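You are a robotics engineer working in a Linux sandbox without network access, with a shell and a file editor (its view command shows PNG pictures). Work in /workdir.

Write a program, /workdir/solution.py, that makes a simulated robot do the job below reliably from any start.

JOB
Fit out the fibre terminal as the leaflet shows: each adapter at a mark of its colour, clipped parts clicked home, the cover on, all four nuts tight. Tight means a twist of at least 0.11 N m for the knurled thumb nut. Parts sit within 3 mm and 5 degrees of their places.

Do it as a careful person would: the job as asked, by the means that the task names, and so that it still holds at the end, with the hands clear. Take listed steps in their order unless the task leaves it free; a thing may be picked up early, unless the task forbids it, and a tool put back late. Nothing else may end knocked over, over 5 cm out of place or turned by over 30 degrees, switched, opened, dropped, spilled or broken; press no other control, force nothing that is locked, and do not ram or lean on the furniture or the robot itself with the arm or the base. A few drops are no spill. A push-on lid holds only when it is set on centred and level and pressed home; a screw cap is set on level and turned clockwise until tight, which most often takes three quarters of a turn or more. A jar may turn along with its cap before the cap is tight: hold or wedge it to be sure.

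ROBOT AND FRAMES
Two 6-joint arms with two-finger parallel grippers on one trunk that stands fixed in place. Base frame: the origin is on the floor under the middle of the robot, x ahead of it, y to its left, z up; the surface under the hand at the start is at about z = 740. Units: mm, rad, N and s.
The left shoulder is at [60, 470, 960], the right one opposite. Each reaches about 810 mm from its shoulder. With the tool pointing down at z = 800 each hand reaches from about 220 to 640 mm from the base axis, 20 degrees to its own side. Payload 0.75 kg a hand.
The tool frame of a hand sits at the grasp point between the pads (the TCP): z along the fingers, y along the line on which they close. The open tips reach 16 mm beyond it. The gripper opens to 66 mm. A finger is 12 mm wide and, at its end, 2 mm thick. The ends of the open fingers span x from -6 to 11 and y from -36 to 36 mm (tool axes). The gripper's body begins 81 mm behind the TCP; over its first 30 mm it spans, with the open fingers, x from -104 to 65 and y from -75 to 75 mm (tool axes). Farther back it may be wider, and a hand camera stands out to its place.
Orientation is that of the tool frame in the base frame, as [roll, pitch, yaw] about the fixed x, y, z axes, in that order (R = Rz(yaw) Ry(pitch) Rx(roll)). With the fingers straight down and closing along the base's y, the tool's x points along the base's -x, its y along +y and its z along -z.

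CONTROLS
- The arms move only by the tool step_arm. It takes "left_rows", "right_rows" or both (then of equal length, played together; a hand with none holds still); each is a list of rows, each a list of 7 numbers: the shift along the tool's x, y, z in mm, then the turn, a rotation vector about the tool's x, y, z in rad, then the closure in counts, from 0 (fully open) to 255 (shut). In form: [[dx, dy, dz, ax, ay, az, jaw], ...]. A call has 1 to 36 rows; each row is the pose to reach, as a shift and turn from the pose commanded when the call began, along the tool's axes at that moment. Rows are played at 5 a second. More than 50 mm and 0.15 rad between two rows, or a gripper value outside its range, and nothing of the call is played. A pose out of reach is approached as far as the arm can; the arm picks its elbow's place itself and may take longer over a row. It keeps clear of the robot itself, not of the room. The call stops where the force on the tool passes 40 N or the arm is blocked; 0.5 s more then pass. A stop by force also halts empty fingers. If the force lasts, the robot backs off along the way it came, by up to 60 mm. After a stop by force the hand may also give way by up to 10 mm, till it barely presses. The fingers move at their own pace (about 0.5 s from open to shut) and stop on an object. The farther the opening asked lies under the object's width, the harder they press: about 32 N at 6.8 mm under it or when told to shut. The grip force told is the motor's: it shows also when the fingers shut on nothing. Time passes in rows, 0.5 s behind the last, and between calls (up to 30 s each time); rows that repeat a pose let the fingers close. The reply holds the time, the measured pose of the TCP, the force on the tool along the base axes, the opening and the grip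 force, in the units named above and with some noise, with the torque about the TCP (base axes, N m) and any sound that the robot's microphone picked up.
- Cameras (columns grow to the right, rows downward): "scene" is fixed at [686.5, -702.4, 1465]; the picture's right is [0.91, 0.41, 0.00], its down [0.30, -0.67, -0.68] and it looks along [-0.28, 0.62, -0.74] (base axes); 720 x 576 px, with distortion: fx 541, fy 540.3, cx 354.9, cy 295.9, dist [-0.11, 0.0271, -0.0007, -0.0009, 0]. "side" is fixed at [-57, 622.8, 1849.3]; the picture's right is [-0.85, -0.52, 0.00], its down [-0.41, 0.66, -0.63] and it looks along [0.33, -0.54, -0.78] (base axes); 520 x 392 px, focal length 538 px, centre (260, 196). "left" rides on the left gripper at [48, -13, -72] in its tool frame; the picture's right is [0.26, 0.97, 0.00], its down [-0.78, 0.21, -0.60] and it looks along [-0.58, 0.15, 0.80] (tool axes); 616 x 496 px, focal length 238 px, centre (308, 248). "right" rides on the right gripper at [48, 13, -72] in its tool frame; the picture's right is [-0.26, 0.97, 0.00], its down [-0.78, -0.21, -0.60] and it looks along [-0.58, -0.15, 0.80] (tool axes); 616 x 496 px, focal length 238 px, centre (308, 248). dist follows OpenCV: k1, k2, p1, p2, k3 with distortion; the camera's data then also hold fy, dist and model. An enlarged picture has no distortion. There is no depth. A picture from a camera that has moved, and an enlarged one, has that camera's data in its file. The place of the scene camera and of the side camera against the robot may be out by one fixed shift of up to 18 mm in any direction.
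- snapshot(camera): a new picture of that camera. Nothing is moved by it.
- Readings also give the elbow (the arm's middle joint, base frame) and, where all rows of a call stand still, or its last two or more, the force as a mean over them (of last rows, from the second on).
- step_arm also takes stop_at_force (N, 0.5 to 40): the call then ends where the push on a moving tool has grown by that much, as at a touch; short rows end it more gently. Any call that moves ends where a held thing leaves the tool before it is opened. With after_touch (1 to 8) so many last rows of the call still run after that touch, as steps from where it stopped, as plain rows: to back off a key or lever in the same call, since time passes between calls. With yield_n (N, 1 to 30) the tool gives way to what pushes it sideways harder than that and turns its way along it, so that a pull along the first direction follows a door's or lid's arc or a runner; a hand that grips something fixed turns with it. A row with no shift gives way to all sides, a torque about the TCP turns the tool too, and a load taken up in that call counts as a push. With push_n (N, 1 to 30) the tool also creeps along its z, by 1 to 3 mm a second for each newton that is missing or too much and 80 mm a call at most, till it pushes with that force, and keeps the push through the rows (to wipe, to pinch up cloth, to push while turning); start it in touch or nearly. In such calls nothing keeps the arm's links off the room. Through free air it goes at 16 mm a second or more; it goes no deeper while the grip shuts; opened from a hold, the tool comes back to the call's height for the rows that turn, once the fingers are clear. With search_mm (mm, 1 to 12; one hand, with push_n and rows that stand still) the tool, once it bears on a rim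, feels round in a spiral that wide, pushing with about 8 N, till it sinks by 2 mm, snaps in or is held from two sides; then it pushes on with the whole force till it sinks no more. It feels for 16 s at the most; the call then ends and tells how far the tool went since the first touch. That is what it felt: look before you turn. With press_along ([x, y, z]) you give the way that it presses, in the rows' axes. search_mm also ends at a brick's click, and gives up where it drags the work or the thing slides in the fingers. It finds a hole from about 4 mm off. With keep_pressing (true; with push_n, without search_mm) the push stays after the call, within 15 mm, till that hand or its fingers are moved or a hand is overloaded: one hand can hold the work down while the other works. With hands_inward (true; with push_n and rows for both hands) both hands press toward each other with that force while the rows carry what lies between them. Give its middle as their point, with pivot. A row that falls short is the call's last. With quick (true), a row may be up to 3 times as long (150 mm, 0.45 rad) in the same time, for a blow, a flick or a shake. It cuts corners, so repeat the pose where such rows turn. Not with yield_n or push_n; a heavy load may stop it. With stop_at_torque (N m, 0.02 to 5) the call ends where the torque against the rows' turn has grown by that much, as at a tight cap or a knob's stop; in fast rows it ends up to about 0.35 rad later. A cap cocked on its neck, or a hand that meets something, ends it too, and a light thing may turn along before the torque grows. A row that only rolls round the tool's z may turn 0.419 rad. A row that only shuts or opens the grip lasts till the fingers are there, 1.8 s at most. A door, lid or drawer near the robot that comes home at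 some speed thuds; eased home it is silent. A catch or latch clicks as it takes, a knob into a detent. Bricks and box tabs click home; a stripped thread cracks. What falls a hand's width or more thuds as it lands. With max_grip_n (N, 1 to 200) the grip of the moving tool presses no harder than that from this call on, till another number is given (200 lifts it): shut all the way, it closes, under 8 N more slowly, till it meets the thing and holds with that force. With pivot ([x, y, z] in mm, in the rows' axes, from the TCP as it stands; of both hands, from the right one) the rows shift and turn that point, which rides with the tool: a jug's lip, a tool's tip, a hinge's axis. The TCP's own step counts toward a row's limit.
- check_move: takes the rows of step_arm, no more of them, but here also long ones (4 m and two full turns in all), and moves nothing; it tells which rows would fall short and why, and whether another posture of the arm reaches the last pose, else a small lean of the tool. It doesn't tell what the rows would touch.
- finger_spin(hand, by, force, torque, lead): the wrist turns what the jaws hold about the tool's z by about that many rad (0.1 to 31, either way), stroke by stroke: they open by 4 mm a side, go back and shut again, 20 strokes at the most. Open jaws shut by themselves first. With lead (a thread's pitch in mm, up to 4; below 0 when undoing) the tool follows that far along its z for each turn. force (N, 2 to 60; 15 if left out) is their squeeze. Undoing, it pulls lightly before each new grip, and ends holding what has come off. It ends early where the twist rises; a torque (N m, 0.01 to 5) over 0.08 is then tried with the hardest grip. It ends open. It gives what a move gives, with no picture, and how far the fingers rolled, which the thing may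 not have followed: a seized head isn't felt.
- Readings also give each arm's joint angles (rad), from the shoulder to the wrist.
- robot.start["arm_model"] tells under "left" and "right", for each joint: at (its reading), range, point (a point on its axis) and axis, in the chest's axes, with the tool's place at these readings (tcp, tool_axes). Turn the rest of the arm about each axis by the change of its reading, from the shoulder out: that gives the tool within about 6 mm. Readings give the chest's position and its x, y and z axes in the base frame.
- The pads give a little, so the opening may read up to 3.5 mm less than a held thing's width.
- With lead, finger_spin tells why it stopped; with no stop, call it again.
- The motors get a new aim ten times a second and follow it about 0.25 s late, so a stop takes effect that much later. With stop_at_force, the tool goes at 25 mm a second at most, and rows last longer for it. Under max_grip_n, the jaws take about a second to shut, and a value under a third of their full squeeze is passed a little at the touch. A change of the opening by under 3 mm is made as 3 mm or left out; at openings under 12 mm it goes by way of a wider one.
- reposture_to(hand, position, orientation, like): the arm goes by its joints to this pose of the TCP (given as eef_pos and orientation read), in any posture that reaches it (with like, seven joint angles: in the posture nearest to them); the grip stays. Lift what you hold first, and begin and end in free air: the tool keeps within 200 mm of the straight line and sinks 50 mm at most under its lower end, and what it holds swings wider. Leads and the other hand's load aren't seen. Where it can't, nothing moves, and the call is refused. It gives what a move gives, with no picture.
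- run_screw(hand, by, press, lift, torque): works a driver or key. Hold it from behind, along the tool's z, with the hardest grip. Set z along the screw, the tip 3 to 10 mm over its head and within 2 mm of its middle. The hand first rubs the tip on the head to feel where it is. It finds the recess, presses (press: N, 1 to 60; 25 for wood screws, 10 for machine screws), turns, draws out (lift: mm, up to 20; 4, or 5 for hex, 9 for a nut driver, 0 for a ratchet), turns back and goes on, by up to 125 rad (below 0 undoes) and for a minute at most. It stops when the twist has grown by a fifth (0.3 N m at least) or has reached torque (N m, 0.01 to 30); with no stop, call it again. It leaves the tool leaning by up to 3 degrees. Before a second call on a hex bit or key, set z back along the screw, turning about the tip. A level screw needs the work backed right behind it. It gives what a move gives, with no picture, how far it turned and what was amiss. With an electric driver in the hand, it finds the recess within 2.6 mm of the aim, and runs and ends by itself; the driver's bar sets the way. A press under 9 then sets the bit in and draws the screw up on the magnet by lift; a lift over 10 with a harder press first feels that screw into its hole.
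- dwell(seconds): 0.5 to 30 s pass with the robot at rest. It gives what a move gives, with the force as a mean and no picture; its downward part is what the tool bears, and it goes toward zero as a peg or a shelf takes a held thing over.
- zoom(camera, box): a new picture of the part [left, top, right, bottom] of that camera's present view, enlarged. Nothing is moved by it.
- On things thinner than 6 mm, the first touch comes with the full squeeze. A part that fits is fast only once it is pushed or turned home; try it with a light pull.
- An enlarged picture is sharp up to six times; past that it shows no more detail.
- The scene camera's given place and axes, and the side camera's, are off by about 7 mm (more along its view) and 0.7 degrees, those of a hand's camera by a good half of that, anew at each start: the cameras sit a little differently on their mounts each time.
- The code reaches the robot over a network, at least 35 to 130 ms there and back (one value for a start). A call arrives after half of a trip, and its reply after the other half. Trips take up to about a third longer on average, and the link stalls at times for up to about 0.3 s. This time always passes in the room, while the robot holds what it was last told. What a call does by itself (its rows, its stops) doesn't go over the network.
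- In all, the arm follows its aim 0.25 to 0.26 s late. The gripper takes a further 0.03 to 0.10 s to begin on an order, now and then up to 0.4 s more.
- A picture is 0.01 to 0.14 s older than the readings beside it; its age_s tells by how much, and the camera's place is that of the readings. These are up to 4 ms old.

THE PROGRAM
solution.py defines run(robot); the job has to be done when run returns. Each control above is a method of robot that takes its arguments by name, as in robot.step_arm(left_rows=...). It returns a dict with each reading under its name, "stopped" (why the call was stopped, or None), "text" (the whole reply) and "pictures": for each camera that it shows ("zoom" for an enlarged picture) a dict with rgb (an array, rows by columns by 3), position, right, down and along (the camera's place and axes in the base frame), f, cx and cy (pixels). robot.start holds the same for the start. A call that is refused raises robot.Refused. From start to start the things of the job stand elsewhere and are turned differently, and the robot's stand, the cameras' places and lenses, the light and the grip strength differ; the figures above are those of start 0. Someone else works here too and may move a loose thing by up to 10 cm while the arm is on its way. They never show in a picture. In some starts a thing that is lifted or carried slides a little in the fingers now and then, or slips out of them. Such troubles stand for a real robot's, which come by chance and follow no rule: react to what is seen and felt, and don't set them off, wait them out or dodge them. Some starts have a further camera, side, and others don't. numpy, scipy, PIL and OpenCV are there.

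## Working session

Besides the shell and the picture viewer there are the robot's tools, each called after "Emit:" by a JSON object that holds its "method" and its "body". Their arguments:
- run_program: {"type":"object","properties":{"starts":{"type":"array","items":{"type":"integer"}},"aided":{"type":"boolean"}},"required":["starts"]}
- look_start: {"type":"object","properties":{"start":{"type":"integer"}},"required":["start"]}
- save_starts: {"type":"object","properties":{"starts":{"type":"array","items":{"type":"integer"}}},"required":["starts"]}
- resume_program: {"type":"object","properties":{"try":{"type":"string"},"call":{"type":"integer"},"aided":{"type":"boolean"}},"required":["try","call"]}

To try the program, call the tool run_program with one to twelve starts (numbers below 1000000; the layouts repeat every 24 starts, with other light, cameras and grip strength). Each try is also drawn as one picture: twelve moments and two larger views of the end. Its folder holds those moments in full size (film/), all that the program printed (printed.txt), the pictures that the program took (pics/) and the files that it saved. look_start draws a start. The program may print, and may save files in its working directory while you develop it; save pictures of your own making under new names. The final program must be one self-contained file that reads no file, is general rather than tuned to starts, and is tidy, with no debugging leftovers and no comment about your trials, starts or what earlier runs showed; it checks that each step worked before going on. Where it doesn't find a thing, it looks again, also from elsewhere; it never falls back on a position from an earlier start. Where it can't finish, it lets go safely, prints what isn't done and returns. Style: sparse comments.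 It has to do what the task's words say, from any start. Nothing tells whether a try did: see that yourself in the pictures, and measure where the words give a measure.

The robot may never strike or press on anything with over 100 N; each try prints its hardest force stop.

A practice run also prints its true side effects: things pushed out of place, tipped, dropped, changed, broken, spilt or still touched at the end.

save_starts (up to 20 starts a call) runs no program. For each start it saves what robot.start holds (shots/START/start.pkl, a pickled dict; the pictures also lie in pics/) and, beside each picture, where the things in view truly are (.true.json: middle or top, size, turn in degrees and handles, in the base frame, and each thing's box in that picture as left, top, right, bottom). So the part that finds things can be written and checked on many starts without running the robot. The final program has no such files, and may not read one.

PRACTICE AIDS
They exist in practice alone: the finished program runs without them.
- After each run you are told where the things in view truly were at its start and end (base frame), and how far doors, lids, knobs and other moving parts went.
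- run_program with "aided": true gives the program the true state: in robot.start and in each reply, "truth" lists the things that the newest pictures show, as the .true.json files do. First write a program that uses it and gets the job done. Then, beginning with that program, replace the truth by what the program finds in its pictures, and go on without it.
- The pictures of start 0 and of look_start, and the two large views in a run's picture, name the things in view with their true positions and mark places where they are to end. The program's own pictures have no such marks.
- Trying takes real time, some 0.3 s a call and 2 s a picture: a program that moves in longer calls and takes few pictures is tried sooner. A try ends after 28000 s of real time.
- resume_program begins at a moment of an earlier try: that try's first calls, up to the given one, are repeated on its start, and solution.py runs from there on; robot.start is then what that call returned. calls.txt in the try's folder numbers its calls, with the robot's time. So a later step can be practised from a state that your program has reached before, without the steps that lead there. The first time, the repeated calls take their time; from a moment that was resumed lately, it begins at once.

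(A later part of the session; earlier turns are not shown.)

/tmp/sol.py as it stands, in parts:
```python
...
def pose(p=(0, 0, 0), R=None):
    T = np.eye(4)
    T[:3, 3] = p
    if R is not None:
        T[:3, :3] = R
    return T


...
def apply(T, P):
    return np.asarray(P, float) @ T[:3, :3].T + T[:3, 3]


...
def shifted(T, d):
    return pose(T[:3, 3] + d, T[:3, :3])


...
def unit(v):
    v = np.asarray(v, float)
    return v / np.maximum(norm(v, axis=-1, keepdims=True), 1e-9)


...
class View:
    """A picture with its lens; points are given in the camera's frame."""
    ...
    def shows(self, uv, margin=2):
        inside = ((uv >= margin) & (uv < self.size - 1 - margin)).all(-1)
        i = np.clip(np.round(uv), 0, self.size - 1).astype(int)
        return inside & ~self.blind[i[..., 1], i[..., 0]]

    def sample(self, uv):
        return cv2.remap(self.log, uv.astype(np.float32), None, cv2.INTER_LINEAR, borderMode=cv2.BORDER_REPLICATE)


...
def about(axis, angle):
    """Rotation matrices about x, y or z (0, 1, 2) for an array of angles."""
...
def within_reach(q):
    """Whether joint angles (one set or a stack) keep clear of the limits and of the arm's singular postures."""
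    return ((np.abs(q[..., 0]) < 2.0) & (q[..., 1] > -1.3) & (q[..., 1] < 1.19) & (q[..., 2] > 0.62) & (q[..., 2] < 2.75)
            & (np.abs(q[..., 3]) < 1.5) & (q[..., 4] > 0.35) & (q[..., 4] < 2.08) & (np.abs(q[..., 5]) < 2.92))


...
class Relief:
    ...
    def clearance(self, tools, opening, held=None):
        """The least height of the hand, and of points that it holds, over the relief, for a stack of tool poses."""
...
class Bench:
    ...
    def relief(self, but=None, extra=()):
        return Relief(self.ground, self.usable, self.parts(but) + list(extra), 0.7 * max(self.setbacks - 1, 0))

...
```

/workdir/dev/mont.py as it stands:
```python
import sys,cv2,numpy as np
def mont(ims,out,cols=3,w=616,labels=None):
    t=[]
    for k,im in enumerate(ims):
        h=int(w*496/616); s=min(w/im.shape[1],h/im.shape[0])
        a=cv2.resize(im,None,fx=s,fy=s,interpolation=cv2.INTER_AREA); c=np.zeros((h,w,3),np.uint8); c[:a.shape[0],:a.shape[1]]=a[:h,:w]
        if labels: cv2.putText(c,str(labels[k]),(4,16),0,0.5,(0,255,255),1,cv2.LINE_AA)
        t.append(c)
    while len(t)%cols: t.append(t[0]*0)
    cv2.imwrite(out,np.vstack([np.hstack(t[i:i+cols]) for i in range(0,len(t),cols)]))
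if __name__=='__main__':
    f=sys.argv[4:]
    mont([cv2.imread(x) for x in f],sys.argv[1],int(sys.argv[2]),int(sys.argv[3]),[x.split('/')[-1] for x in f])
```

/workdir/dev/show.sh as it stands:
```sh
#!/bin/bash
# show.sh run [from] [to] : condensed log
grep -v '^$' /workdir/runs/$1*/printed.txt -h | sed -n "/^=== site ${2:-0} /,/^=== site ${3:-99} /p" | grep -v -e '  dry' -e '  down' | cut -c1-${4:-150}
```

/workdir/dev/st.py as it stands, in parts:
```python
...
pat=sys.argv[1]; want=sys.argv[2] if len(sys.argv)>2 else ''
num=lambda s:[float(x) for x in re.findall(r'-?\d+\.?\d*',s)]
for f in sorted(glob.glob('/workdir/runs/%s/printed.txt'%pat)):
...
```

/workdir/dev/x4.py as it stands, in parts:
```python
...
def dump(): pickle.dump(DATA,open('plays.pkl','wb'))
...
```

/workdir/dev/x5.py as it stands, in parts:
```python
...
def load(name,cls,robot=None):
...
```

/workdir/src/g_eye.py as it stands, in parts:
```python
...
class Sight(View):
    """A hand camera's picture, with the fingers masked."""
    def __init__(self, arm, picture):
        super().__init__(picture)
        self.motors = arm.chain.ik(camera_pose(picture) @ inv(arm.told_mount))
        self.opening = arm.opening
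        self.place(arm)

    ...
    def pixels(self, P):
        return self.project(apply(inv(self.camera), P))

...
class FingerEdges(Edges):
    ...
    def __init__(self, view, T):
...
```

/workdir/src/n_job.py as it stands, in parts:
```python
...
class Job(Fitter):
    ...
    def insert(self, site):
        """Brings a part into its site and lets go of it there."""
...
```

```bash
cd /workdir; cat dev/t30.py | head -20; cat dev/ls.py; cat > dev/t41.py <<'EOF'
from lib import *
import re
# label 'held K' pictures by outcome
def labelled(kind,pat='03[25]*'):
    out=[]
    for d in sorted(glob.glob('/workdir/runs/%s/'%pat)):
        P=[pickle.load(open(f,'rb')) for f in sorted(glob.glob(d+'dbg/*.pkl'),key=lambda f:int(f.split('/')[-1][:-4]))]
        held=[k for k,p in enumerate(P) if p['tag'].startswith('held')]
        i=-1; cur=[]
        for l in open(d+'printed.txt'):
            if l.startswith('pick'): cur=[]
            if l.startswith('  held'):
                i+=1
                if i<len(held) and P[held[i]]['tag']=='held '+kind: cur.append(held[i])
            if cur and ('snap' in l or 'does not click' in l):
                k=cur[0]; j=max(n for n in range(k) if P[n]['tag']=='sight '+kind)
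                out.append((d.split('/')[-2],'snap' in l,P[k],P[j])); cur=[]
    return out
def crop(p,kind,r,size=240,gain=None):
    img=cv2.imdecode(p['png'],1).astype(np.float32)
    C=apply(inv(p['camera']),apply(p['world'],kind.shape.centre)); uv=C[:2]/C[2]*p['f']+p['c']; h=r*p['f']/C[2]
    M=np.array([[2*h/size,0,uv[0]-h],[0,2*h/size,uv[1]-h]])
    c=cv2.warpAffine(cv2.GaussianBlur(img,(0,0),1.0),M,(size,size),flags=cv2.INTER_CUBIC|cv2.WARP_INVERSE_MAP)
    top=gain or np.percentile(c[size//3:2*size//3,size//3:2*size//3],70)*1.8
    return np.clip(c/top*255,0,255).astype(np.uint8)[:,:,::-1]
if __name__=='__main__':
    L=labelled('grommet'); rows=[]
    for want in (True,False):
        S=[x for x in L if x[1]==want][-7:]
        for k in (2,3):
            r=[crop(x[k],grommet,14,200) for x in S]; r+=[np.zeros((200,200,3),np.uint8)]*(7-len(r)); rows.append(np.hstack(r))
        print(want,[x[0] for x in S])
    cv2.imwrite('/tmp/m.png',np.vstack(rows))
EOF
cd dev; python3 t41.py
```

```text
from lib import *
def getpic(f):
    d=pickle.load(open(f,'rb'))
    v=Sight.__new__(Sight); View.__init__(v,dict(rgb=cv2.imdecode(d['png'],1),f=d['f'],cx=d['c'][0]+.5,cy=d['c'][1]+.5))
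    v.blind=np.unpackbits(d['blind'])[:v.blind.size].reshape(v.blind.shape)>0
    v.tool,v.camera,v.opening=d['tool'],d['camera'],d['opening']; v.eye=v.camera[:3,3]
    return v,d
if __name__=='__main__':
  for run,ns in (('031_start3',range(12,20)),('031_start5',range(10,30))):
    for n in ns:
        v,d=getpic('/workdir/runs/%s/dbg/%03d.pkl'%(run,n))
        if d['tag']!='nut': continue
        best=None
        for dx in (-6,0,6):
            for dy in (-6,0,6):
                f=fit_thing(v,NUT,shifted(d['world'],np.array([dx,dy,0])),[],spread((6,6,0.5),0.5),(((3,3,.5),.1,.001,1.4),((.8,.8,.3),.1,.001,.6)))
                if best is None or f.support>best.support: best=f
                if d['support']>0.8: break
            if d['support']>0.8: best=Fit(None,d['support']); best.world=d['world']; break
        print(run,n,'%.2f'%d['support'],d['world'][:3,3],'%.2f'%best.support,best.world[:3,3],'tool',apply(v.tool,Z*23.3),apply(inv(v.tool),best.world[:3,3]))
import pickle,glob,sys
fs=sorted(glob.glob('/workdir/runs/%s/dbg/*.pkl'%sys.argv[1]))
a,b=int(sys.argv[2]),int(sys.argv[3]) if len(sys.argv)>3 else 9999
key=sys.argv[4] if len(sys.argv)>4 else ''
for f in fs:
    n=int(f[-7:-4])
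    if a<=n<=b:
        d=pickle.load(open(f,'rb'))
        if key in d['tag']: print(d['n'],d['tag'],'%.2f'%d['support'],end=' | ')
print()
True ['035_start14', '035_start15', '035_start15', '035_start16', '035_start16', '035_start5', '035_start5']
False ['035_start13', '035_start14', '035_start14', '035_start15', '035_start16', '035_start5', '035_start6']
```

View /tmp/m.png

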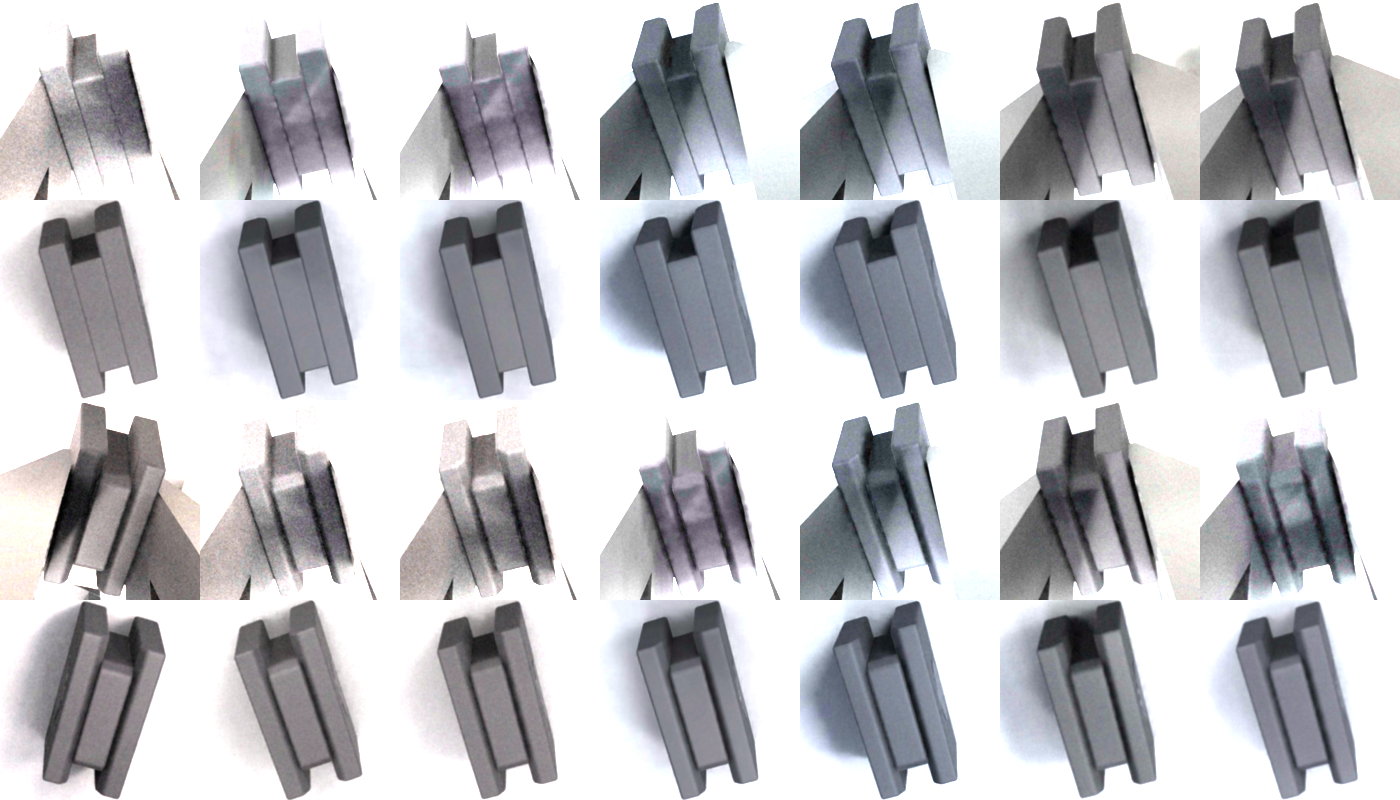

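```bash
cd /workdir/dev; cat > t42.py <<'EOF'
from t41 import *
L=labelled('splitter'); rows=[]
for want in (True,False):
    S=[x for x in L if x[1]==want][-5:]
    for k in (3,):
        r=[crop(x[k],splitter,30,380,gain=190) for x in S]; r+=[np.zeros((380,380,3),np.uint8)]*(5-len(r)); rows.append(np.hstack(r))
    print(want,[x[0] for x in S])
cv2.imwrite('/tmp/m.png',np.vstack(rows))
EOF
python3 t42.py
```

```text
True ['035_start14', '035_start15', '035_start16', '035_start5', '035_start6']
False ['035_start15', '035_start5', '035_start6', '035_start6', '035_start6']
```

View /tmp/m.png

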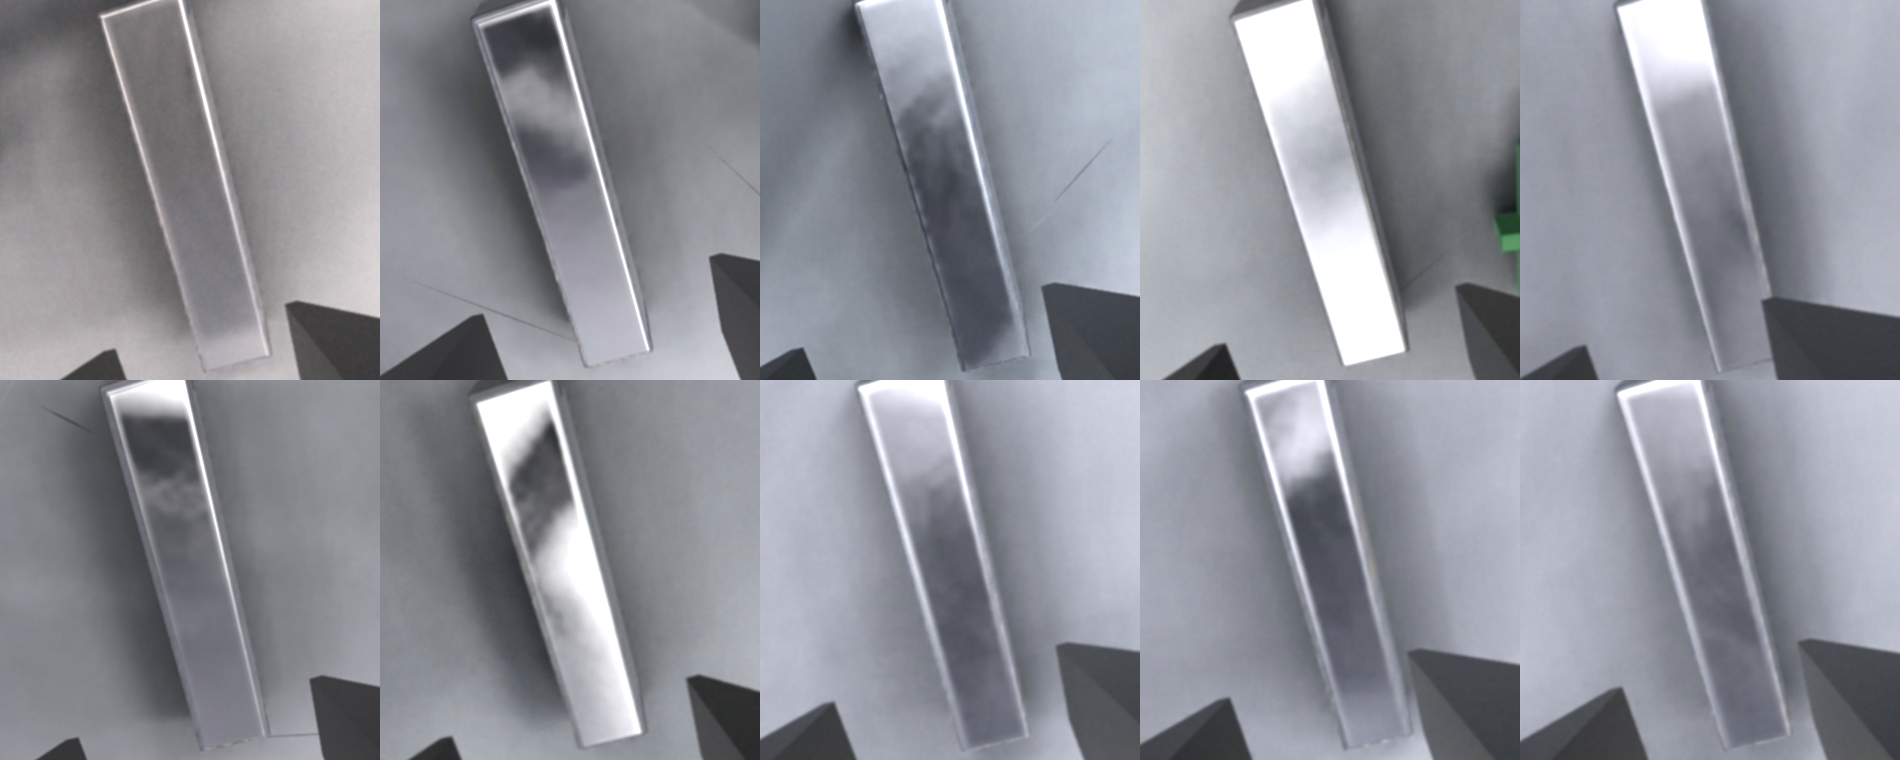

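```bash
cd /workdir/dev; cat > t43.py <<'EOF'
from t41 import *
from t30 import getpic
def asview(d):
    v=Sight.__new__(Sight); View.__init__(v,dict(rgb=cv2.imdecode(d['png'],1),f=d['f'],cx=d['c'][0]+.5,cy=d['c'][1]+.5))
    v.blind=np.unpackbits(d['blind'])[:v.blind.size].reshape(v.blind.shape)>0
    v.tool,v.camera,v.opening=d['tool'],d['camera'],d['opening']; v.eye=v.camera[:3,3]
    return v
def grooves(view,T):
    up=(apply(inv(T),view.eye)[2]>7.5)
    x,y=np.meshgrid(np.linspace(-4.5,4.5,19),np.arange(-50,51)/10)
    uv=view.pixels(apply(T,np.stack([x,y,0*x+15*up],-1)))
    light=np.median(view.sample(uv).mean(2),1)[:,None].astype(np.float32)
    dips=cv2.morphologyEx(light,cv2.MORPH_BLACKHAT,np.ones((23,1)))
    e=unit(apply(inv(T),view.eye)-[0,0,15*up])
    return dips[12:-12].sum()/10,abs(e[2]),view.shows(uv).mean(),up,view.f/norm(view.eye-T[:3,3])
if __name__=='__main__':
  for run,ok,h,s in labelled('grommet'):
    print(run,ok,np.array(grooves(asview(s),s['world'])),np.array(grooves(asview(h),h['world']))[:3],'%.2f'%s['support'])
  ims=[]
  for d in sorted(glob.glob('/workdir/runs/035*/')):
    for f in sorted(glob.glob(d+'dbg/*.pkl')):
        p=pickle.load(open(f,'rb'))
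        if p['tag']=='sight grommet' and abs(p['world'][2,2])<0.5:
            g=grooves(asview(p),p['world']); c=crop(p,grommet,15,170).copy(); cv2.putText(c,'%.2f %.2f %d'%(g[0],g[1],g[3]),(2,14),0,0.5,(0,0,255),2); ims.append(c)
  ims+=[ims[0]*0]*(-len(ims)%8)
  cv2.imwrite('/tmp/m.png',np.vstack([np.hstack(ims[k:k+8]) for k in range(0,len(ims),8)]))
EOF
python3 t43.py
```

```text
032_start10 True [0.09 0.93 1.   1.   9.39] [0.12 0.84 0.79] 0.90
032_start10 True [0.09 0.94 1.   1.   9.38] [0.11 0.84 0.77] 0.91
032_start2 False [1.38 0.96 1.   1.   8.96] [0.78 0.88 0.8 ] 0.89
032_start2 True [0.1  0.94 1.   1.   9.54] [0.1  0.85 0.77] 0.92
032_start2 True [0.17 0.96 1.   1.   9.03] [0.14 0.88 0.81] 0.92
032_start3 True [0.12 0.95 1.   1.   9.18] [0.13 0.87 0.8 ] 0.92
032_start3 True [0.09 0.94 1.   1.   9.06] [0.14 0.86 0.81] 0.92
035_start13 False [1.42 0.94 1.   1.   9.47] [0.83 0.85 0.76] 0.90
035_start14 False [1.14 0.95 1.   1.   8.94] [0.86 0.88 0.83] 0.89
035_start14 False [1.17 0.96 1.   1.   9.1 ] [0.79 0.87 0.82] 0.90
035_start14 True [0.12 0.95 1.   1.   8.96] [0.21 0.87 0.84] 0.91
035_start14 True [0.13 0.96 1.   1.   9.06] [0.2  0.87 0.84] 0.90
035_start15 True [0.16 0.95 1.   1.   9.14] [0.21 0.87 0.84] 0.88
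035_start15 False [1.31 0.95 1.   1.   9.14] [0.93 0.86 0.83] 0.88
035_start15 True [0.14 0.95 1.   1.   9.22] [0.17 0.85 0.85] 0.91
035_start16 True [0.17 0.96 1.   1.   8.87] [0.23 0.86 0.71] 0.92
035_start16 False [1.28 0.96 1.   1.   8.84] [1.34 0.87 0.7 ] 0.91
035_start16 True [0.16 0.96 1.   1.   8.88] [0.3  0.87 0.69] 0.92
035_start5 True [0.14 0.94 1.   1.   9.12] [0.26 0.84 0.81] 0.90
035_start5 False [1.24 0.94 1.   1.   9.03] [1.33 0.84 0.8 ] 0.87
035_start5 True [0.16 0.94 1.   1.   9.12] [0.26 0.84 0.79] 0.88
035_start6 False [1.17 0.96 1.   1.   8.93] [0.87 0.88 0.78] 0.91
```

View /tmp/m.png

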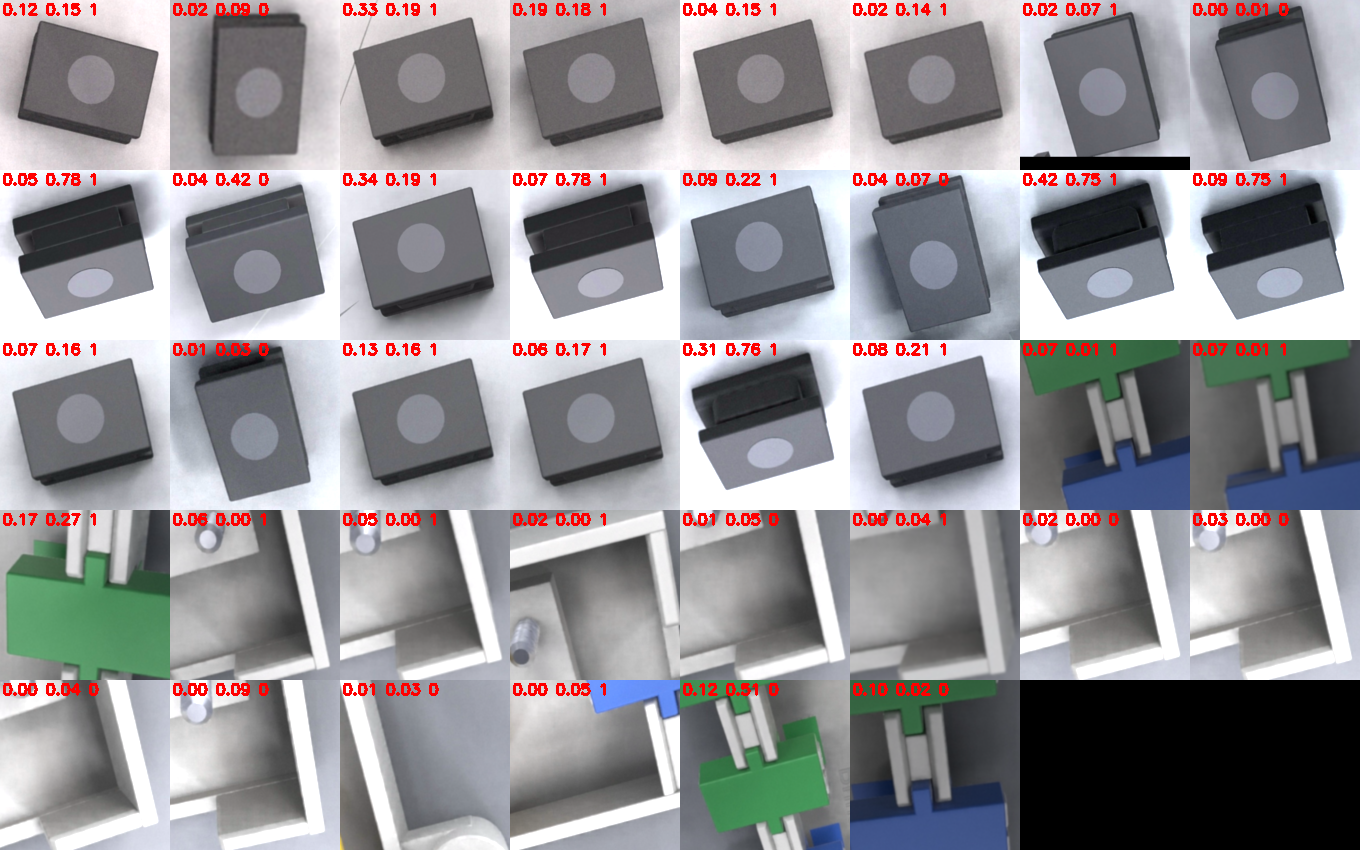

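```bash
cd /workdir/dev; cat > t44.py <<'EOF'
from t43 import *
for d in sorted(glob.glob('/workdir/runs/03[25]*/')):
    P=[pickle.load(open(f,'rb')) for f in sorted(glob.glob(d+'dbg/*.pkl'),key=lambda f:int(f.split('/')[-1][:-4]))]
    S=[p for p in P if p['tag']=='sight grommet']
    for a,b in zip(S,S[1:]):
        if abs(a['world'][2,2])<0.3 and b['world'][2,2]>0.95 and a['support']>0.8:
            v=asview(a); T=a['world']; side=np.sign(T[2,1])
            x,z=np.meshgrid(np.arange(-60,61)/10,np.arange(-60,61)/10+7.5)
            im=v.sample(v.pixels(apply(T,np.stack([x,0*x+5.45*side,z],-1)))).mean(2)
            m=im>(np.median(im[45:75,45:75])+np.median(im[:12]))/2
            n,l=cv2.connectedComponents(m.astype(np.uint8)); m=l==l[60,60]
            print(d[-12:],'upside' if grooves(asview(b),b['world'])[0]>0.6 else 'ok    ','disc z %.2f x %.2f r %.2f'%(z[m].mean()-7.5,x[m].mean(),np.sqrt(m.sum()/PI)/10),'eye',unit(apply(inv(T),v.eye)))
EOF
python3 t44.py; cd ..; dev/show.sh 035_start5 14 15 | head -30
```

```text
032_start10/ ok     disc z -0.08 x -0.20 r 4.02 eye [0.09 0.97 0.24]
032_start10/ ok     disc z -0.13 x -0.22 r 4.01 eye [0.1  0.97 0.24]
/032_start2/ upside disc z -0.06 x -0.10 r 4.03 eye [0.08 0.95 0.3 ]
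/032_start2/ ok     disc z -0.09 x -0.08 r 4.03 eye [0.08 0.95 0.31]
/032_start2/ ok     disc z -0.08 x -0.10 r 4.04 eye [0.08 0.94 0.32]
/032_start3/ ok     disc z -0.06 x -0.13 r 4.03 eye [0.08 0.96 0.28]
/032_start3/ ok     disc z -0.09 x -0.14 r 4.02 eye [0.08 0.96 0.26]
035_start13/ upside disc z -0.04 x 0.21 r 4.02 eye [-0.1   0.96  0.25]
035_start14/ upside disc z -0.05 x -0.04 r 4.04 eye [0.06 0.96 0.28]
035_start14/ upside disc z -0.02 x -0.03 r 4.05 eye [0.07 0.96 0.28]
035_start14/ ok     disc z -0.15 x 0.11 r 4.01 eye [-0.08 -0.96  0.25]
035_start14/ ok     disc z -0.10 x 0.11 r 4.02 eye [-0.06 -0.97  0.22]
035_start15/ ok     disc z -0.48 x 0.11 r 4.01 eye [-0.08  0.57  0.82]
035_start15/ upside disc z -0.05 x -0.05 r 4.04 eye [0.07 0.96 0.29]
035_start15/ ok     disc z -0.50 x -0.07 r 4.01 eye [ 0.05 -0.57  0.82]
035_start16/ ok     disc z -0.10 x -0.00 r 4.05 eye [0.13 0.94 0.32]
035_start16/ upside disc z -0.45 x 0.16 r 4.00 eye [-0.11  0.59  0.8 ]
035_start16/ ok     disc z -0.47 x -0.16 r 4.00 eye [ 0.11 -0.59  0.8 ]
/035_start5/ ok     disc z -0.10 x -0.11 r 4.04 eye [0.08 0.96 0.27]
/035_start5/ upside disc z -0.07 x -0.07 r 4.05 eye [0.08 0.96 0.26]
/035_start5/ ok     disc z -0.07 x -0.05 r 4.05 eye [0.08 0.96 0.28]
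/035_start6/ upside disc z -0.50 x 0.15 r 4.03 eye [-0.09  0.59  0.8 ]
=== site 14 deck call 1067 t 2014.30 real 2009.87 cpu 146.27 rss 281
carry deck 1 0.00 [284. -16.]
pick deck left miss [ 0.75 -0.58 -0.11] z 0.38 change [ 0.15 -0.91 -0.  ]
  opening 53.20 53.80
INJECTED drop deck row 16 of 18 [285.7, -21.6, 763.5] in shell [-162.8   -51.28   24.88]
Trying again: the arm was stopped on its way
  at call 1078
  let go 66.00 65.90 [6.67 6.67 6.67 6.68 6.68]
  second look deck 0.76 0.78 [284.58 -19.21 745.23]
  tumbled deck 0.74 [284.04 -19.98 745.23] [-0. -0.  1.] False
  tumbled deck 0.00 [281.68 -18.96 729.02] [ 0.01 -0.17  0.98] True
  tumbled deck 0.57 [354.84 -86.25 785.91] [-0.29  0.31 -0.91] True
  tumbled deck 0.76 [284.34 -19.77 745.23] [-0. -0.  1.] False
  tumbled deck 0.85 [ 561.43 -252.35  781.09] [ 0.35 -0.57 -0.74] True
found deck 0.85 [ 561.43 -252.35  781.09] [ 0.35 -0.57 -0.74]
Trying again: the deck is not where it should be
  at call 1096
  tumbled deck 0.95 [ 471.95 -201.04  758.08] [-0.82 -0.28 -0.5 ] True
found deck 0.95 [ 471.95 -201.04  758.08] [-0.82 -0.28 -0.5 ]
Trying again: the deck is not where it should be
  at call 1101
  tumbled deck 0.38 [ 386.19 -221.54  787.41] [-0.94 -0.03 -0.34] True
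  tumbled deck 0.49 [ 450.03 -246.78  757.81] [ 0.62 -0.28 -0.73] True
  tumbled deck 0.52 [ 442.22 -246.74  756.49] [ 0.73 -0.23 -0.64] True
  tumbled deck 0.51 [ 466.76 -180.06  747.47] [-0.32  0.46 -0.83] True
  tumbled deck 0.85 [ 465.73 -200.13  778.7 ] [-0.89  0.12 -0.44] True
found deck 0.85 [ 465.73 -200.13  778.7 ] [-0.89  0.12 -0.44]
Trying again: the deck is not where it should be
  at call 1115
  tumbled deck 0.88 [ 411.99 -258.21  763.23] [0.5  0.85 0.15] True
```

```bash
cd /workdir; cat > dev/t45.py <<'EOF'
import re,glob,collections,pickle,numpy as np
F=collections.defaultdict(list); S=collections.defaultdict(list)
for d in sorted(glob.glob('/workdir/runs/03[025]*/')):
    for l in open(d+'printed.txt'):
        if l.startswith('=== site'): break
        m=re.match(r'found (.*?) ([\d.]+) ',l)
        if m: F[m[1]].append(float(m[2]))
for d in sorted(glob.glob('/workdir/runs/03[25]*/')):
    for f in glob.glob(d+'dbg/*.pkl'):
        p=pickle.load(open(f,'rb')); S[p['tag']].append(p['support'])
for k,v in F.items(): print(k,len(v),np.percentile(v,[0,10,50,90]).round(2))
for k,v in S.items():
    if not k.startswith('second'): print(k,len(v),np.percentile(v,[0,10,25,50,90]).round(2))
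EOF
python3 dev/t45.py; for s in 13 14 15 16 5 6; do echo "# $s"; sed '/^=== site/,$d' runs/035_start$s/printed.txt | grep -e 'second look' -e 'shell goal' -e Trying | cut -c1-90 | head -12; done
```

```text
nut 56 [0.87 0.95 0.98 1.  ]
holder 28 [0.83 0.86 0.94 0.97]
blue adapter 42 [0.76 0.87 0.92 0.97]
green adapter 42 [0.78 0.83 0.9  0.95]
grommet 28 [0.87 0.9  0.93 0.97]
cover 14 [0.9  0.91 0.96 0.98]
deck 14 [0.71 0.85 0.92 0.94]
spool 28 [0.79 0.83 0.85 0.92]
clamp 14 [0.89 0.91 0.94 0.96]
splitter 15 [0.64 0.71 0.86 0.91]
sight nut 41 [0.81 0.85 0.87 0.89 0.95]
sight splitter 71 [0.19 0.74 0.8  0.86 0.92]
held green adapter 34 [0.83 0.89 0.92 0.94 0.98]
sight green adapter 55 [0.79 0.87 0.9  0.93 0.96]
nut 154 [0.78 0.85 0.87 0.9  0.96]
shell 467 [0.15 0.76 0.79 0.83 0.88]
held splitter 30 [0.6  0.62 0.65 0.73 0.81]
seat spool 8 [0.87 0.88 0.9  0.92 0.97]
sight blue adapter 44 [0.04 0.89 0.96 0.98 0.99]
seat blue adapter 9 [0.92 0.94 0.95 0.95 0.97]
sight spool 41 [0.02 0.87 0.91 0.94 0.98]
sight holder 35 [0.35 0.72 0.96 0.98 1.  ]
held nut 20 [0.88 0.89 0.92 0.93 0.96]
held deck 5 [0.92 0.92 0.92 0.93 0.95]
held grommet 55 [0.72 0.74 0.77 0.81 0.86]
seat nut 20 [0.82 0.87 0.92 0.94 0.96]
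held blue adapter 35 [0.89 0.94 0.96 0.97 0.99]
held spool 25 [0.86 0.88 0.88 0.89 0.93]
sight deck 23 [0.16 0.27 0.7  0.88 0.96]
seat green adapter 9 [0.88 0.88 0.88 0.91 0.92]
seat grommet 6 [0.85 0.85 0.85 0.86 0.87]
seat clamp 7 [0.93 0.94 0.96 0.98 0.98]
held clamp 12 [0.88 0.88 0.91 0.94 0.97]
seat deck 5 [0.84 0.85 0.86 0.87 0.96]
sight shell 9 [0.85 0.86 0.88 0.89 0.9 ]
sight clamp 17 [0.97 0.97 0.98 0.99 0.99]
seat splitter 3 [0.82 0.82 0.82 0.82 0.84]
sight grommet 92 [0.29 0.59 0.86 0.92 0.99]
held holder 9 [0.94 0.96 0.97 0.97 0.97]
perched grommet 135 [0.   0.15 0.43 0.56 0.76]
seat cover 3 [0.79 0.81 0.83 0.88 0.95]
held cover 3 [0.75 0.75 0.77 0.79 0.86]
perched green adapter 1 [0.95 0.95 0.95 0.95 0.95]
sight cover 4 [0.91 0.91 0.92 0.93 0.97]
perched nut 2 [0.44 0.49 0.56 0.69 0.9 ]
perched deck 16 [0.   0.   0.46 0.55 0.88]
perched splitter 15 [0.42 0.45 0.48 0.56 0.71]
# 13
  second look spool 0.79 0.98 [357.68 348.79 748.43]
shell goal [365.63  -9.79] -75.28 []
# 14
  second look grommet 0.73 0.75 [ 185.14 -209.29  745.45]
  second look green adapter 0.69 0.90 [ 234.33 -312.31  745.  ]
  second look grommet 0.45 0.55 [ 241.8  -436.45  745.45]
  second look grommet 0.73 0.71 [ 184.9  -303.36  745.45]
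# 15
shell goal [ 425.16 -116.27] -36.37 ['blue adapter', 'green adapter']
# 16
  second look spool 0.86 0.98 [272.21 207.37 748.43]
  second look splitter 0.47 0.56 [ 680.31 -447.4   747.05]
shell goal [ 389.58 -141.73] -69.00 ['green adapter']
# 5
  second look green adapter 0.76 0.80 [ 236.79 -263.83  745.  ]
  second look blue adapter 0.70 0.82 [ 251.81 -212.22  745.  ]
  second look grommet 0.54 0.70 [ 185.43 -212.29  745.45]
  second look green adapter 0.73 0.82 [ 237.12 -263.09  745.  ]
  second look blue adapter 0.72 0.78 [ 251.78 -211.66  745.  ]
  second look blue adapter 0.86 0.85 [ 252.17 -213.27  745.  ]
  second look green adapter 0.57 0.69 [ 237.1  -263.64  745.  ]
  second look green adapter 0.59 0.70 [ 238.42 -263.76  745.  ]
  second look green adapter 0.86 0.77 [ 236.38 -264.11  745.  ]
shell goal [ 405.25 -146.66] -66.92 []
# 6
shell goal [ 452.78 -135.59] -32.08 []
```

```bash
cd /workdir; grep -h -B2 -A1 -e 'short' -e 'would meet' runs/035*/printed.txt | cut -c1-330 | head -40; dev/show.sh 035_start5 2 3 | grep -B6 -A3 'did not get' | cut -c1-120; grep -h -B8 'did not get round the splitter' runs/035_start5/printed.txt | cut -c1-120;  grep -h -B4 -A3 'shifted in' runs/035_start6/printed.txt | cut -c1-160
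```

```text
  let go 36.90 36.90 [7.04 7.04 7.04 7.04 7.04]
carry splitter 2 30.00 [324.98  -1.83]
pick splitter right miss [-0.47 -0.58 -0.64] z -0.60 change [-1.56  1.67  0.  ]
  opening 54.90 56.00
  let go 66.00 65.80 [4.43 4.43 4.43 4.43 4.44]
carry splitter 1 -38.00 [368.  20.]
Trying again: the fingers did not get round the splitter
  at call 317
carry splitter 2 0.00 [314.61  -0.79]
pick splitter right miss [ 0.06 -0.18  0.21] z -1.17 change [-0.31  0.    0.65]
  opening 54.90 56.00
  let go 66.00 65.80 [4.43 4.43 4.43 4.43 4.44]
carry splitter 1 -38.00 [368.  20.]
   dry [-2.02 -0.73 -0.37  0.46 -0.93 -0.15]
   dry [-1.75  0.49  0.12  0.21 -0.87 -0.07]
   dry [-2.33 -0.79 -2.27  0.18 -0.76 -0.19]
  down [-0.72  1.33  9.2 ]
  down [-1.34  1.96  8.5 ]
Trying again: the fingers did not get round the splitter
   F 20 [-0.01 -0.88  1.62] [-3.  -3.2 26.7] []
   F 24 [-0.09 -0.83  1.63] [-0.8 -2.5 30.9] []
  shell 0.88 492 [-0.03  0.18 -0.28 -0.07  0.    0.07]
  held 0.60 0.64 [ 0.43 -0.08 -0.06 -1.25 -0.37 -0.22] [ 1.08 -0.67  0.13 -2.71 -3.21  0.54]
Trying again: the splitter has shifted in the fingers
  at call 214
  let go 36.90 36.70 [7.29 7.31 7.33 7.35 7.36]
   dry [-0.81 -0.13  2.4   0.05 -0.04 -0.15]
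```

```bash
cd /workdir; dev/show.sh 035_start14 2 3 | sed -n '/does not click/,$p' | head -24 | cut -c1-200; grep -n 'Trying again: the arm' -B3 runs/035_start14/printed.txt | head; sed -n '205,222p' runs/035_start14/calls.txt; dev/show.sh 035_start6 2 3 | head -28; grep -n 'reposture' runs/035*/calls.txt | wc -l
```

```text
Trying again: the splitter does not click, so it is upside down
  at call 216
  let go 36.80 36.80 [6.15 6.16 6.16 6.16 6.17]
carry splitter 2 30.00 [ 260.24 -368.65]
pick splitter right miss [-0.46 -0.03 -0.39] z -0.93 change [-0.37  1.05  0.  ]
  opening 54.90 56.00
  let go 66.00 65.80 [3.01 3.01 3.01 3.01 3.01]
carry splitter 1 30.00 [ 260. -364.]
  [234 step_arm] []
Trying again: the arm was stopped on its way
  at call 234
carry splitter 1 30.00 [ 512. -220.]
  [236 step_arm] []
Trying again: the arm was stopped on its way
  at call 236
  second look green adapter 0.60 0.80 [ 233.46 -312.39  745.  ]
  tumbled green adapter 0.95 [ 235.09 -312.47  743.84] [ 0.11 -0.12  0.99] True
found green adapter 0.95 [ 235.09 -312.47  743.84] [ 0.11 -0.12  0.99]
pick green adapter right miss [-1.07 -1.49  0.46] z 0.00 change [-0.38  0.38  0.55]
  opening 25.90 27.30
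  let go 51.90 51.90 [5.94 5.94 5.94 5.94 5.94]
carry splitter 1 30.00 [ 260. -400.]
pick splitter right miss [ 0.65 -1.    0.44] z -1.26 change [-0.61  0.    1.13]
  opening 54.90 56.00
161-  let go 66.00 65.80 [3.01 3.01 3.01 3.01 3.01]
162-carry splitter 1 30.00 [ 260. -364.]
163-  [234 step_arm] []
164:Trying again: the arm was stopped on its way
165-  at call 234
166-carry splitter 1 30.00 [ 512. -220.]
167-  [236 step_arm] []
168:Trying again: the arm was stopped on its way
205 476.3 s step_arm
206 478.3 s step_arm
207 480.4 s step_arm
208 482.0 s step_arm
209 482.9 s step_arm
210 483.9 s step_arm
211 484.9 s step_arm
212 485.9 s step_arm
213 486.9 s step_arm
214 487.9 s step_arm
215 488.9 s step_arm
216 490.9 s step_arm
217 497.2 s step_arm
218 498.9 s step_arm
219 500.4 s step_arm
220 502.0 s step_arm
221 506.5 s step_arm
222 506.6 s zoom
=== site 2 splitter call 171 t 408.20 real 457.33 cpu 63.67 rss 288
carry splitter 1 30.00 [380.  20.]
pick splitter left miss [ 0.79  0.08 -0.42] z 1.43 change [ 0.34  0.   -0.61]
  opening 54.70 56.00
  let go 66.00 66.00 [4.2  4.2  4.2  4.2  4.21]
pick splitter right miss [ 2.13 -0.67  2.81] z 0.17 change [ 1.36 -1.51  0.  ]
  opening 10.90 12.00
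  shell 0.88 490 [ 0.15  0.7   0.42 -0.32  0.19 -0.02]
  held 0.62 0.67 [-0.15 -0.96 -0.18 -1.38  0.86 -1.45] [-0.62 -1.31 -4.84 -2.66  4.94 -2.11]
  tap [ 0.28 -0.72  3.33] entry 5.80 [-8.7 -5.4  6.7] []
   F 4 [ 0.5  -1.    2.87] [-0.3  1.4  8.6] []
   rock [ 0.3  -0.71  1.61] [-3.6 -1.6 12.2] []
   F 8 [ 0.28 -0.72  1.61] [-0.5  0.9 15.8] []
   F 12 [ 0.21 -0.81  1.67] [-4.6 -3.1 18.8] []
   rock [ 0.07 -0.85  1.67] [ 1.6  0.4 19.7] []
   F 16 [ 0.07 -0.86  1.67] [-1.3 -0.6 23.7] []
   F 20 [-0.01 -0.88  1.62] [-3.  -3.2 26.7] []
   F 24 [-0.09 -0.83  1.63] [-0.8 -2.5 30.9] []
  shell 0.88 492 [-0.03  0.18 -0.28 -0.07  0.    0.07]
  held 0.60 0.64 [ 0.43 -0.08 -0.06 -1.25 -0.37 -0.22] [ 1.08 -0.67  0.13 -2.71 -3.21  0.54]
Trying again: the splitter has shifted in the fingers
  at call 214
  let go 36.90 36.70 [7.29 7.31 7.33 7.35 7.36]
pick splitter right miss [-1.03 -0.71  1.15] z -0.18 change [ 1.4  -0.08  0.  ]
  opening 10.90 12.00
  shell 0.87 510 [ 0.03 -0.06  0.14 -0.01 -0.07  0.03]
  held 0.62 0.73 [-0.65 -0.94  0.63 -1.35 -0.75 -0.5 ] [-0.89 -0.49 -0.46 -0.68  2.68  0.69]
  tap [-1.34  0.74  6.47] entry 5.80 [-8.3 -5.   7.7] []
25
```

```bash
cd /workdir/dev; cat x10.py | head -30; cat > x11.py <<'EOF'
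from x5 import *
def run(robot):
    b=Job(robot); rng=np.random.default_rng(0); out=[]; relief=b.relief()
    while len(out)<700:
        arm=b.arms[rng.integers(2)]; sy=arm.chain.shoulder[1]
        R=about(2,rng.uniform(-PI,PI))@DOWN@about(1,rad(rng.choice([0,30,35,-38,-47,-24,24])))
        tip=np.array([rng.uniform(205,340),np.sign(sy)*rng.uniform(-50,480),rng.choice([743,743,790,850])])
        T=pose(tip-R[:,2]*TIP,R); q=arm.chain.ik(T)
        if not within_reach(q) or relief.clearance(T[None],40)[0]<0.3: continue
        o=arm.chain.fk(arm.motors); qa=arm.chain.ik(shifted(T,Z*150))
        mids=[arm.chain.fk(arm.motors+(qa-arm.motors)*s) for s in (0.25,0.5,0.75,1)]
        rows=[gap(o,P).tolist()+[100] for P in mids+[T]]
        try: t=robot.check_move(**{arm.name+'_rows':rows})['text']
        except Exception as e: t='REFUSED '+str(e)
        out.append((arm.name,T,q,t))
    pickle.dump(out,open('chk.pkl','wb'))
    import collections,re
    for k,v in collections.Counter(re.sub(r'-?\d+\.?\d*','N',o[3])[:260] for o in out).most_common(8): print(v,k)
EOF
cat > ../solution.py <<'EOF'
import sys; sys.path.insert(0,'/workdir/dev')
from x11 import run
EOF
```

```text
from x5 import *
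def run(robot):
  try:
    b=load('/workdir/runs/032_start12/s02.pkl',Job,robot)
    rng=np.random.default_rng(1)
    rel=Relief(b.ground,b.usable,[])
    for a in b.arms: a.aim_known=False; a.jaw=0
    for a in b.arms: b.park(a)
    for arm in b.arms:
        n=bad=0
        while n<250:
            R=rot(Z*rng.uniform(-PI,PI))@DOWN@rot(Y*rad(rng.choice([38,-38,-46,-41,30,-49,0])))
            T=pose(np.r_[rng.uniform(230,640),rng.uniform(-450,300),745]-R@(Z*13),R)
            if not strain(arm,T)<4 or rel.clearance(T[None],50)[0]<0.3: continue
            n+=1
            qa=arm.chain.ik(shifted(T,Z*55)); qb=arm.chain.ik(T)
            qa[2]=max(qa[2],min(qb[2],0.55))
            path=[arm.q+(qa-arm.q)*s for s in np.linspace(0,1,9)[1:]]+[qb]
            o=arm.chain.fk(arm.aim)
            rows=[gap(o,arm.chain.fk(arm.command(q,np.sign(qb-qa)))).tolist()+[0] for q in path]
            try: t=robot.check_move(**{arm.name+'_rows':rows})['text']
            except robot.Refused as e: t='short REF '+str(e)
            if 'short' in t or 'meet' in t:
                bad+=1; SAY(arm.name,T[:2,3].round(),'%.1f'%strain(arm,T),qb,qa[3:],t[t.find(':')+2:][:120])
        SAY(bad,n)
  except Exception: traceback.print_exc(file=sys.stdout)
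```

Emit:
{"method": "run_program", "body": {"starts": [14]}}

```text
start 14: the program crashed; ended at 0 s after 0 calls; force stops 0; side effects: none; picture: runs/036_start14/film.png
truly, at the start (base frame, mm): terminal shell middle [376.0, -145.0, 764.0], turned -87.0 degrees; cable clamp middle [419.0, 194.0, 744.0], turned -145.0 degrees; splice deck middle [419.0, 64.0, 745.0], turned 44.0 degrees; clear terminal cover middle [441.0, -375.0, 757.0], turned 1.0 degrees; blue adapter middle [327.0, 69.0, 745.0], turned 121.0 degrees; blue adapter middle [270.0, -152.0, 745.0], turned -95.0 degrees; green adapter middle [321.0, 15.0, 745.0], turned -46.0 degrees; green adapter middle [237.0, -313.0, 745.0], turned 19.0 degrees; blue adapter middle [261.0, -239.0, 745.0], turned 60.0 degrees; green adapter middle [244.0, -86.0, 745.0], turned 103.0 degrees; cable grommet middle [538.0, -259.0, 746.0], turned -141.0 degrees; cable grommet middle [242.0, -439.0, 746.0], turned -104.0 degrees; fibre spool middle [497.0, 227.0, 748.0], turned 115.0 degrees; fibre spool middle [340.0, 207.0, 748.0], turned 0.0 degrees; splitter module middle [513.0, 80.0, 746.0], turned -63.0 degrees; knurled thumb nut middle [484.0, -65.0, 747.0], turned 78.0 degrees
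truly, at the end (base frame, mm): terminal shell middle [376.0, -145.0, 764.0], turned -87.0 degrees; cable clamp middle [419.0, 194.0, 744.0], turned -145.0 degrees; splice deck middle [419.0, 64.0, 745.0], turned 44.0 degrees; clear terminal cover middle [441.0, -375.0, 757.0], turned 1.0 degrees; blue adapter middle [327.0, 69.0, 745.0], turned 121.0 degrees; blue adapter middle [270.0, -152.0, 745.0], turned -95.0 degrees; green adapter middle [321.0, 15.0, 745.0], turned -46.0 degrees; green adapter middle [237.0, -313.0, 745.0], turned 19.0 degrees; blue adapter middle [261.0, -239.0, 745.0], turned 60.0 degrees; green adapter middle [244.0, -86.0, 745.0], turned 103.0 degrees; cable grommet middle [538.0, -259.0, 746.0], turned -141.0 degrees; cable grommet middle [242.0, -439.0, 746.0], turned -104.0 degrees; fibre spool middle [497.0, 227.0, 748.0], turned 115.0 degrees; fibre spool middle [340.0, 207.0, 748.0], turned 0.0 degrees; splitter module middle [513.0, 80.0, 746.0], turned -63.0 degrees; knurled thumb nut middle [484.0, -65.0, 747.0], turned 78.0 degrees
Traceback (most recent call last):
  File "/workdir/dev/x11.py", line 3, in run
    b=Job(robot); rng=np.random.default_rng(0); out=[]; relief=b.relief()
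                                                               ~~~~~~~~^^
  File "/workdir/src/j_hands.py", line 51, in relief
    return Relief(self.ground, self.usable, self.parts(but) + list(extra), 0.7 * max(self.setbacks - 1, 0))
  File "/workdir/src/h_bench.py", line 110, in __init__
    blocks = [apply(part.T, P) for part in parts for P in solids(part.kind.bulk)]
              ~~~~~^^^^^^^^^^^
  File "/workdir/src/a_geom.py", line 43, in apply
    return np.asarray(P, float) @ T[:3, :3].T + T[:3, 3]
                                  ~^^^^^^^^
TypeError: 'NoneType' object is not subscriptable
```

```bash
cd /workdir/dev; sed -i 's/relief=b.relief()/relief=Relief(b.ground,b.usable,[])/' x11.py
```

```text
(no output)
```

Emit:
{"method": "run_program", "body": {"starts": [14]}}

```text
start 14: the program ran to its end; ended at 62 s after 700 calls; force stops 0; side effects: none; picture: runs/037_start14/film.png
truly, at the start (base frame, mm): terminal shell middle [376.0, -145.0, 764.0], turned -87.0 degrees; cable clamp middle [419.0, 194.0, 744.0], turned -145.0 degrees; splice deck middle [419.0, 64.0, 745.0], turned 44.0 degrees; clear terminal cover middle [441.0, -375.0, 757.0], turned 1.0 degrees; blue adapter middle [327.0, 69.0, 745.0], turned 121.0 degrees; blue adapter middle [270.0, -152.0, 745.0], turned -95.0 degrees; green adapter middle [321.0, 15.0, 745.0], turned -46.0 degrees; green adapter middle [237.0, -313.0, 745.0], turned 19.0 degrees; blue adapter middle [261.0, -239.0, 745.0], turned 60.0 degrees; green adapter middle [244.0, -86.0, 745.0], turned 103.0 degrees; cable grommet middle [538.0, -259.0, 746.0], turned -141.0 degrees; cable grommet middle [242.0, -439.0, 746.0], turned -104.0 degrees; fibre spool middle [497.0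, 227.0, 748.0], turned 115.0 degrees; fibre spool middle [340.0, 207.0, 748.0], turned 0.0 degrees; splitter module middle [513.0, 80.0, 746.0], turned -63.0 degrees; knurled thumb nut middle [484.0, -65.0, 747.0], turned 78.0 degrees
truly, at the end (base frame, mm): terminal shell middle [376.0, -145.0, 764.0], turned -87.0 degrees; cable clamp middle [419.0, 194.0, 744.0], turned -145.0 degrees; splice deck middle [419.0, 64.0, 745.0], turned 44.0 degrees; clear terminal cover middle [441.0, -375.0, 757.0], turned 1.0 degrees; blue adapter middle [327.0, 69.0, 745.0], turned 121.0 degrees; blue adapter middle [270.0, -152.0, 745.0], turned -95.0 degrees; green adapter middle [321.0, 15.0, 745.0], turned -46.0 degrees; green adapter middle [237.0, -313.0, 745.0], turned 19.0 degrees; blue adapter middle [261.0, -239.0, 745.0], turned 60.0 degrees; green adapter middle [244.0, -86.0, 745.0], turned 103.0 degrees; cable grommet middle [538.0, -259.0, 746.0], turned -141.0 degrees; cable grommet middle [242.0, -439.0, 746.0], turned -104.0 degrees; fibre spool middle [497.0, 227.0, 748.0], turned 115.0 degrees; fibre spool middle [340.0, 207.0, 748.0], turned 0.0 degrees; splitter module middle [513.0, 80.0, 746.0], turned -63.0 degrees; knurled thumb nut middle [484.0, -65.0, 747.0], turned 78.0 degrees
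606 every row is in reach
21 right hand would fall short: row N, N (row N: joint N at its end (N is at the shoulder); short by N mm and N rad; another posture of the arm reaches the last pose)
18 left hand would fall short: row N, N (row N: joint N at its end (N is at the shoulder); short by N mm and N rad; another posture of the arm reaches the last pose)
12 right hand would fall short: row N, N, N (row N: the arm would meet the other arm; short by N mm and N rad; another posture of the arm reaches the last pose)
8 right hand would fall short: row N, N (row N: the arm would meet the other arm; short by N mm and N rad; another posture of the arm reaches the last pose)
4 left hand would fall short: row N (row N: the arm would meet the robot's body; short by N mm and N rad; no clear posture reaches the last pose from here; it does with the tool turned by [N, N, N] rad about the base axes)
4 right hand would fall short: row N (row N: the arm would meet the other arm; short by N mm and N rad; another posture of the arm reaches the last pose)
4 right hand would fall short: row N (row N: the arm would meet the robot's body; short by N mm and N rad; no clear posture reaches the last pose from here; it does with the tool turned by [N, N, N] rad about the base axes)
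```

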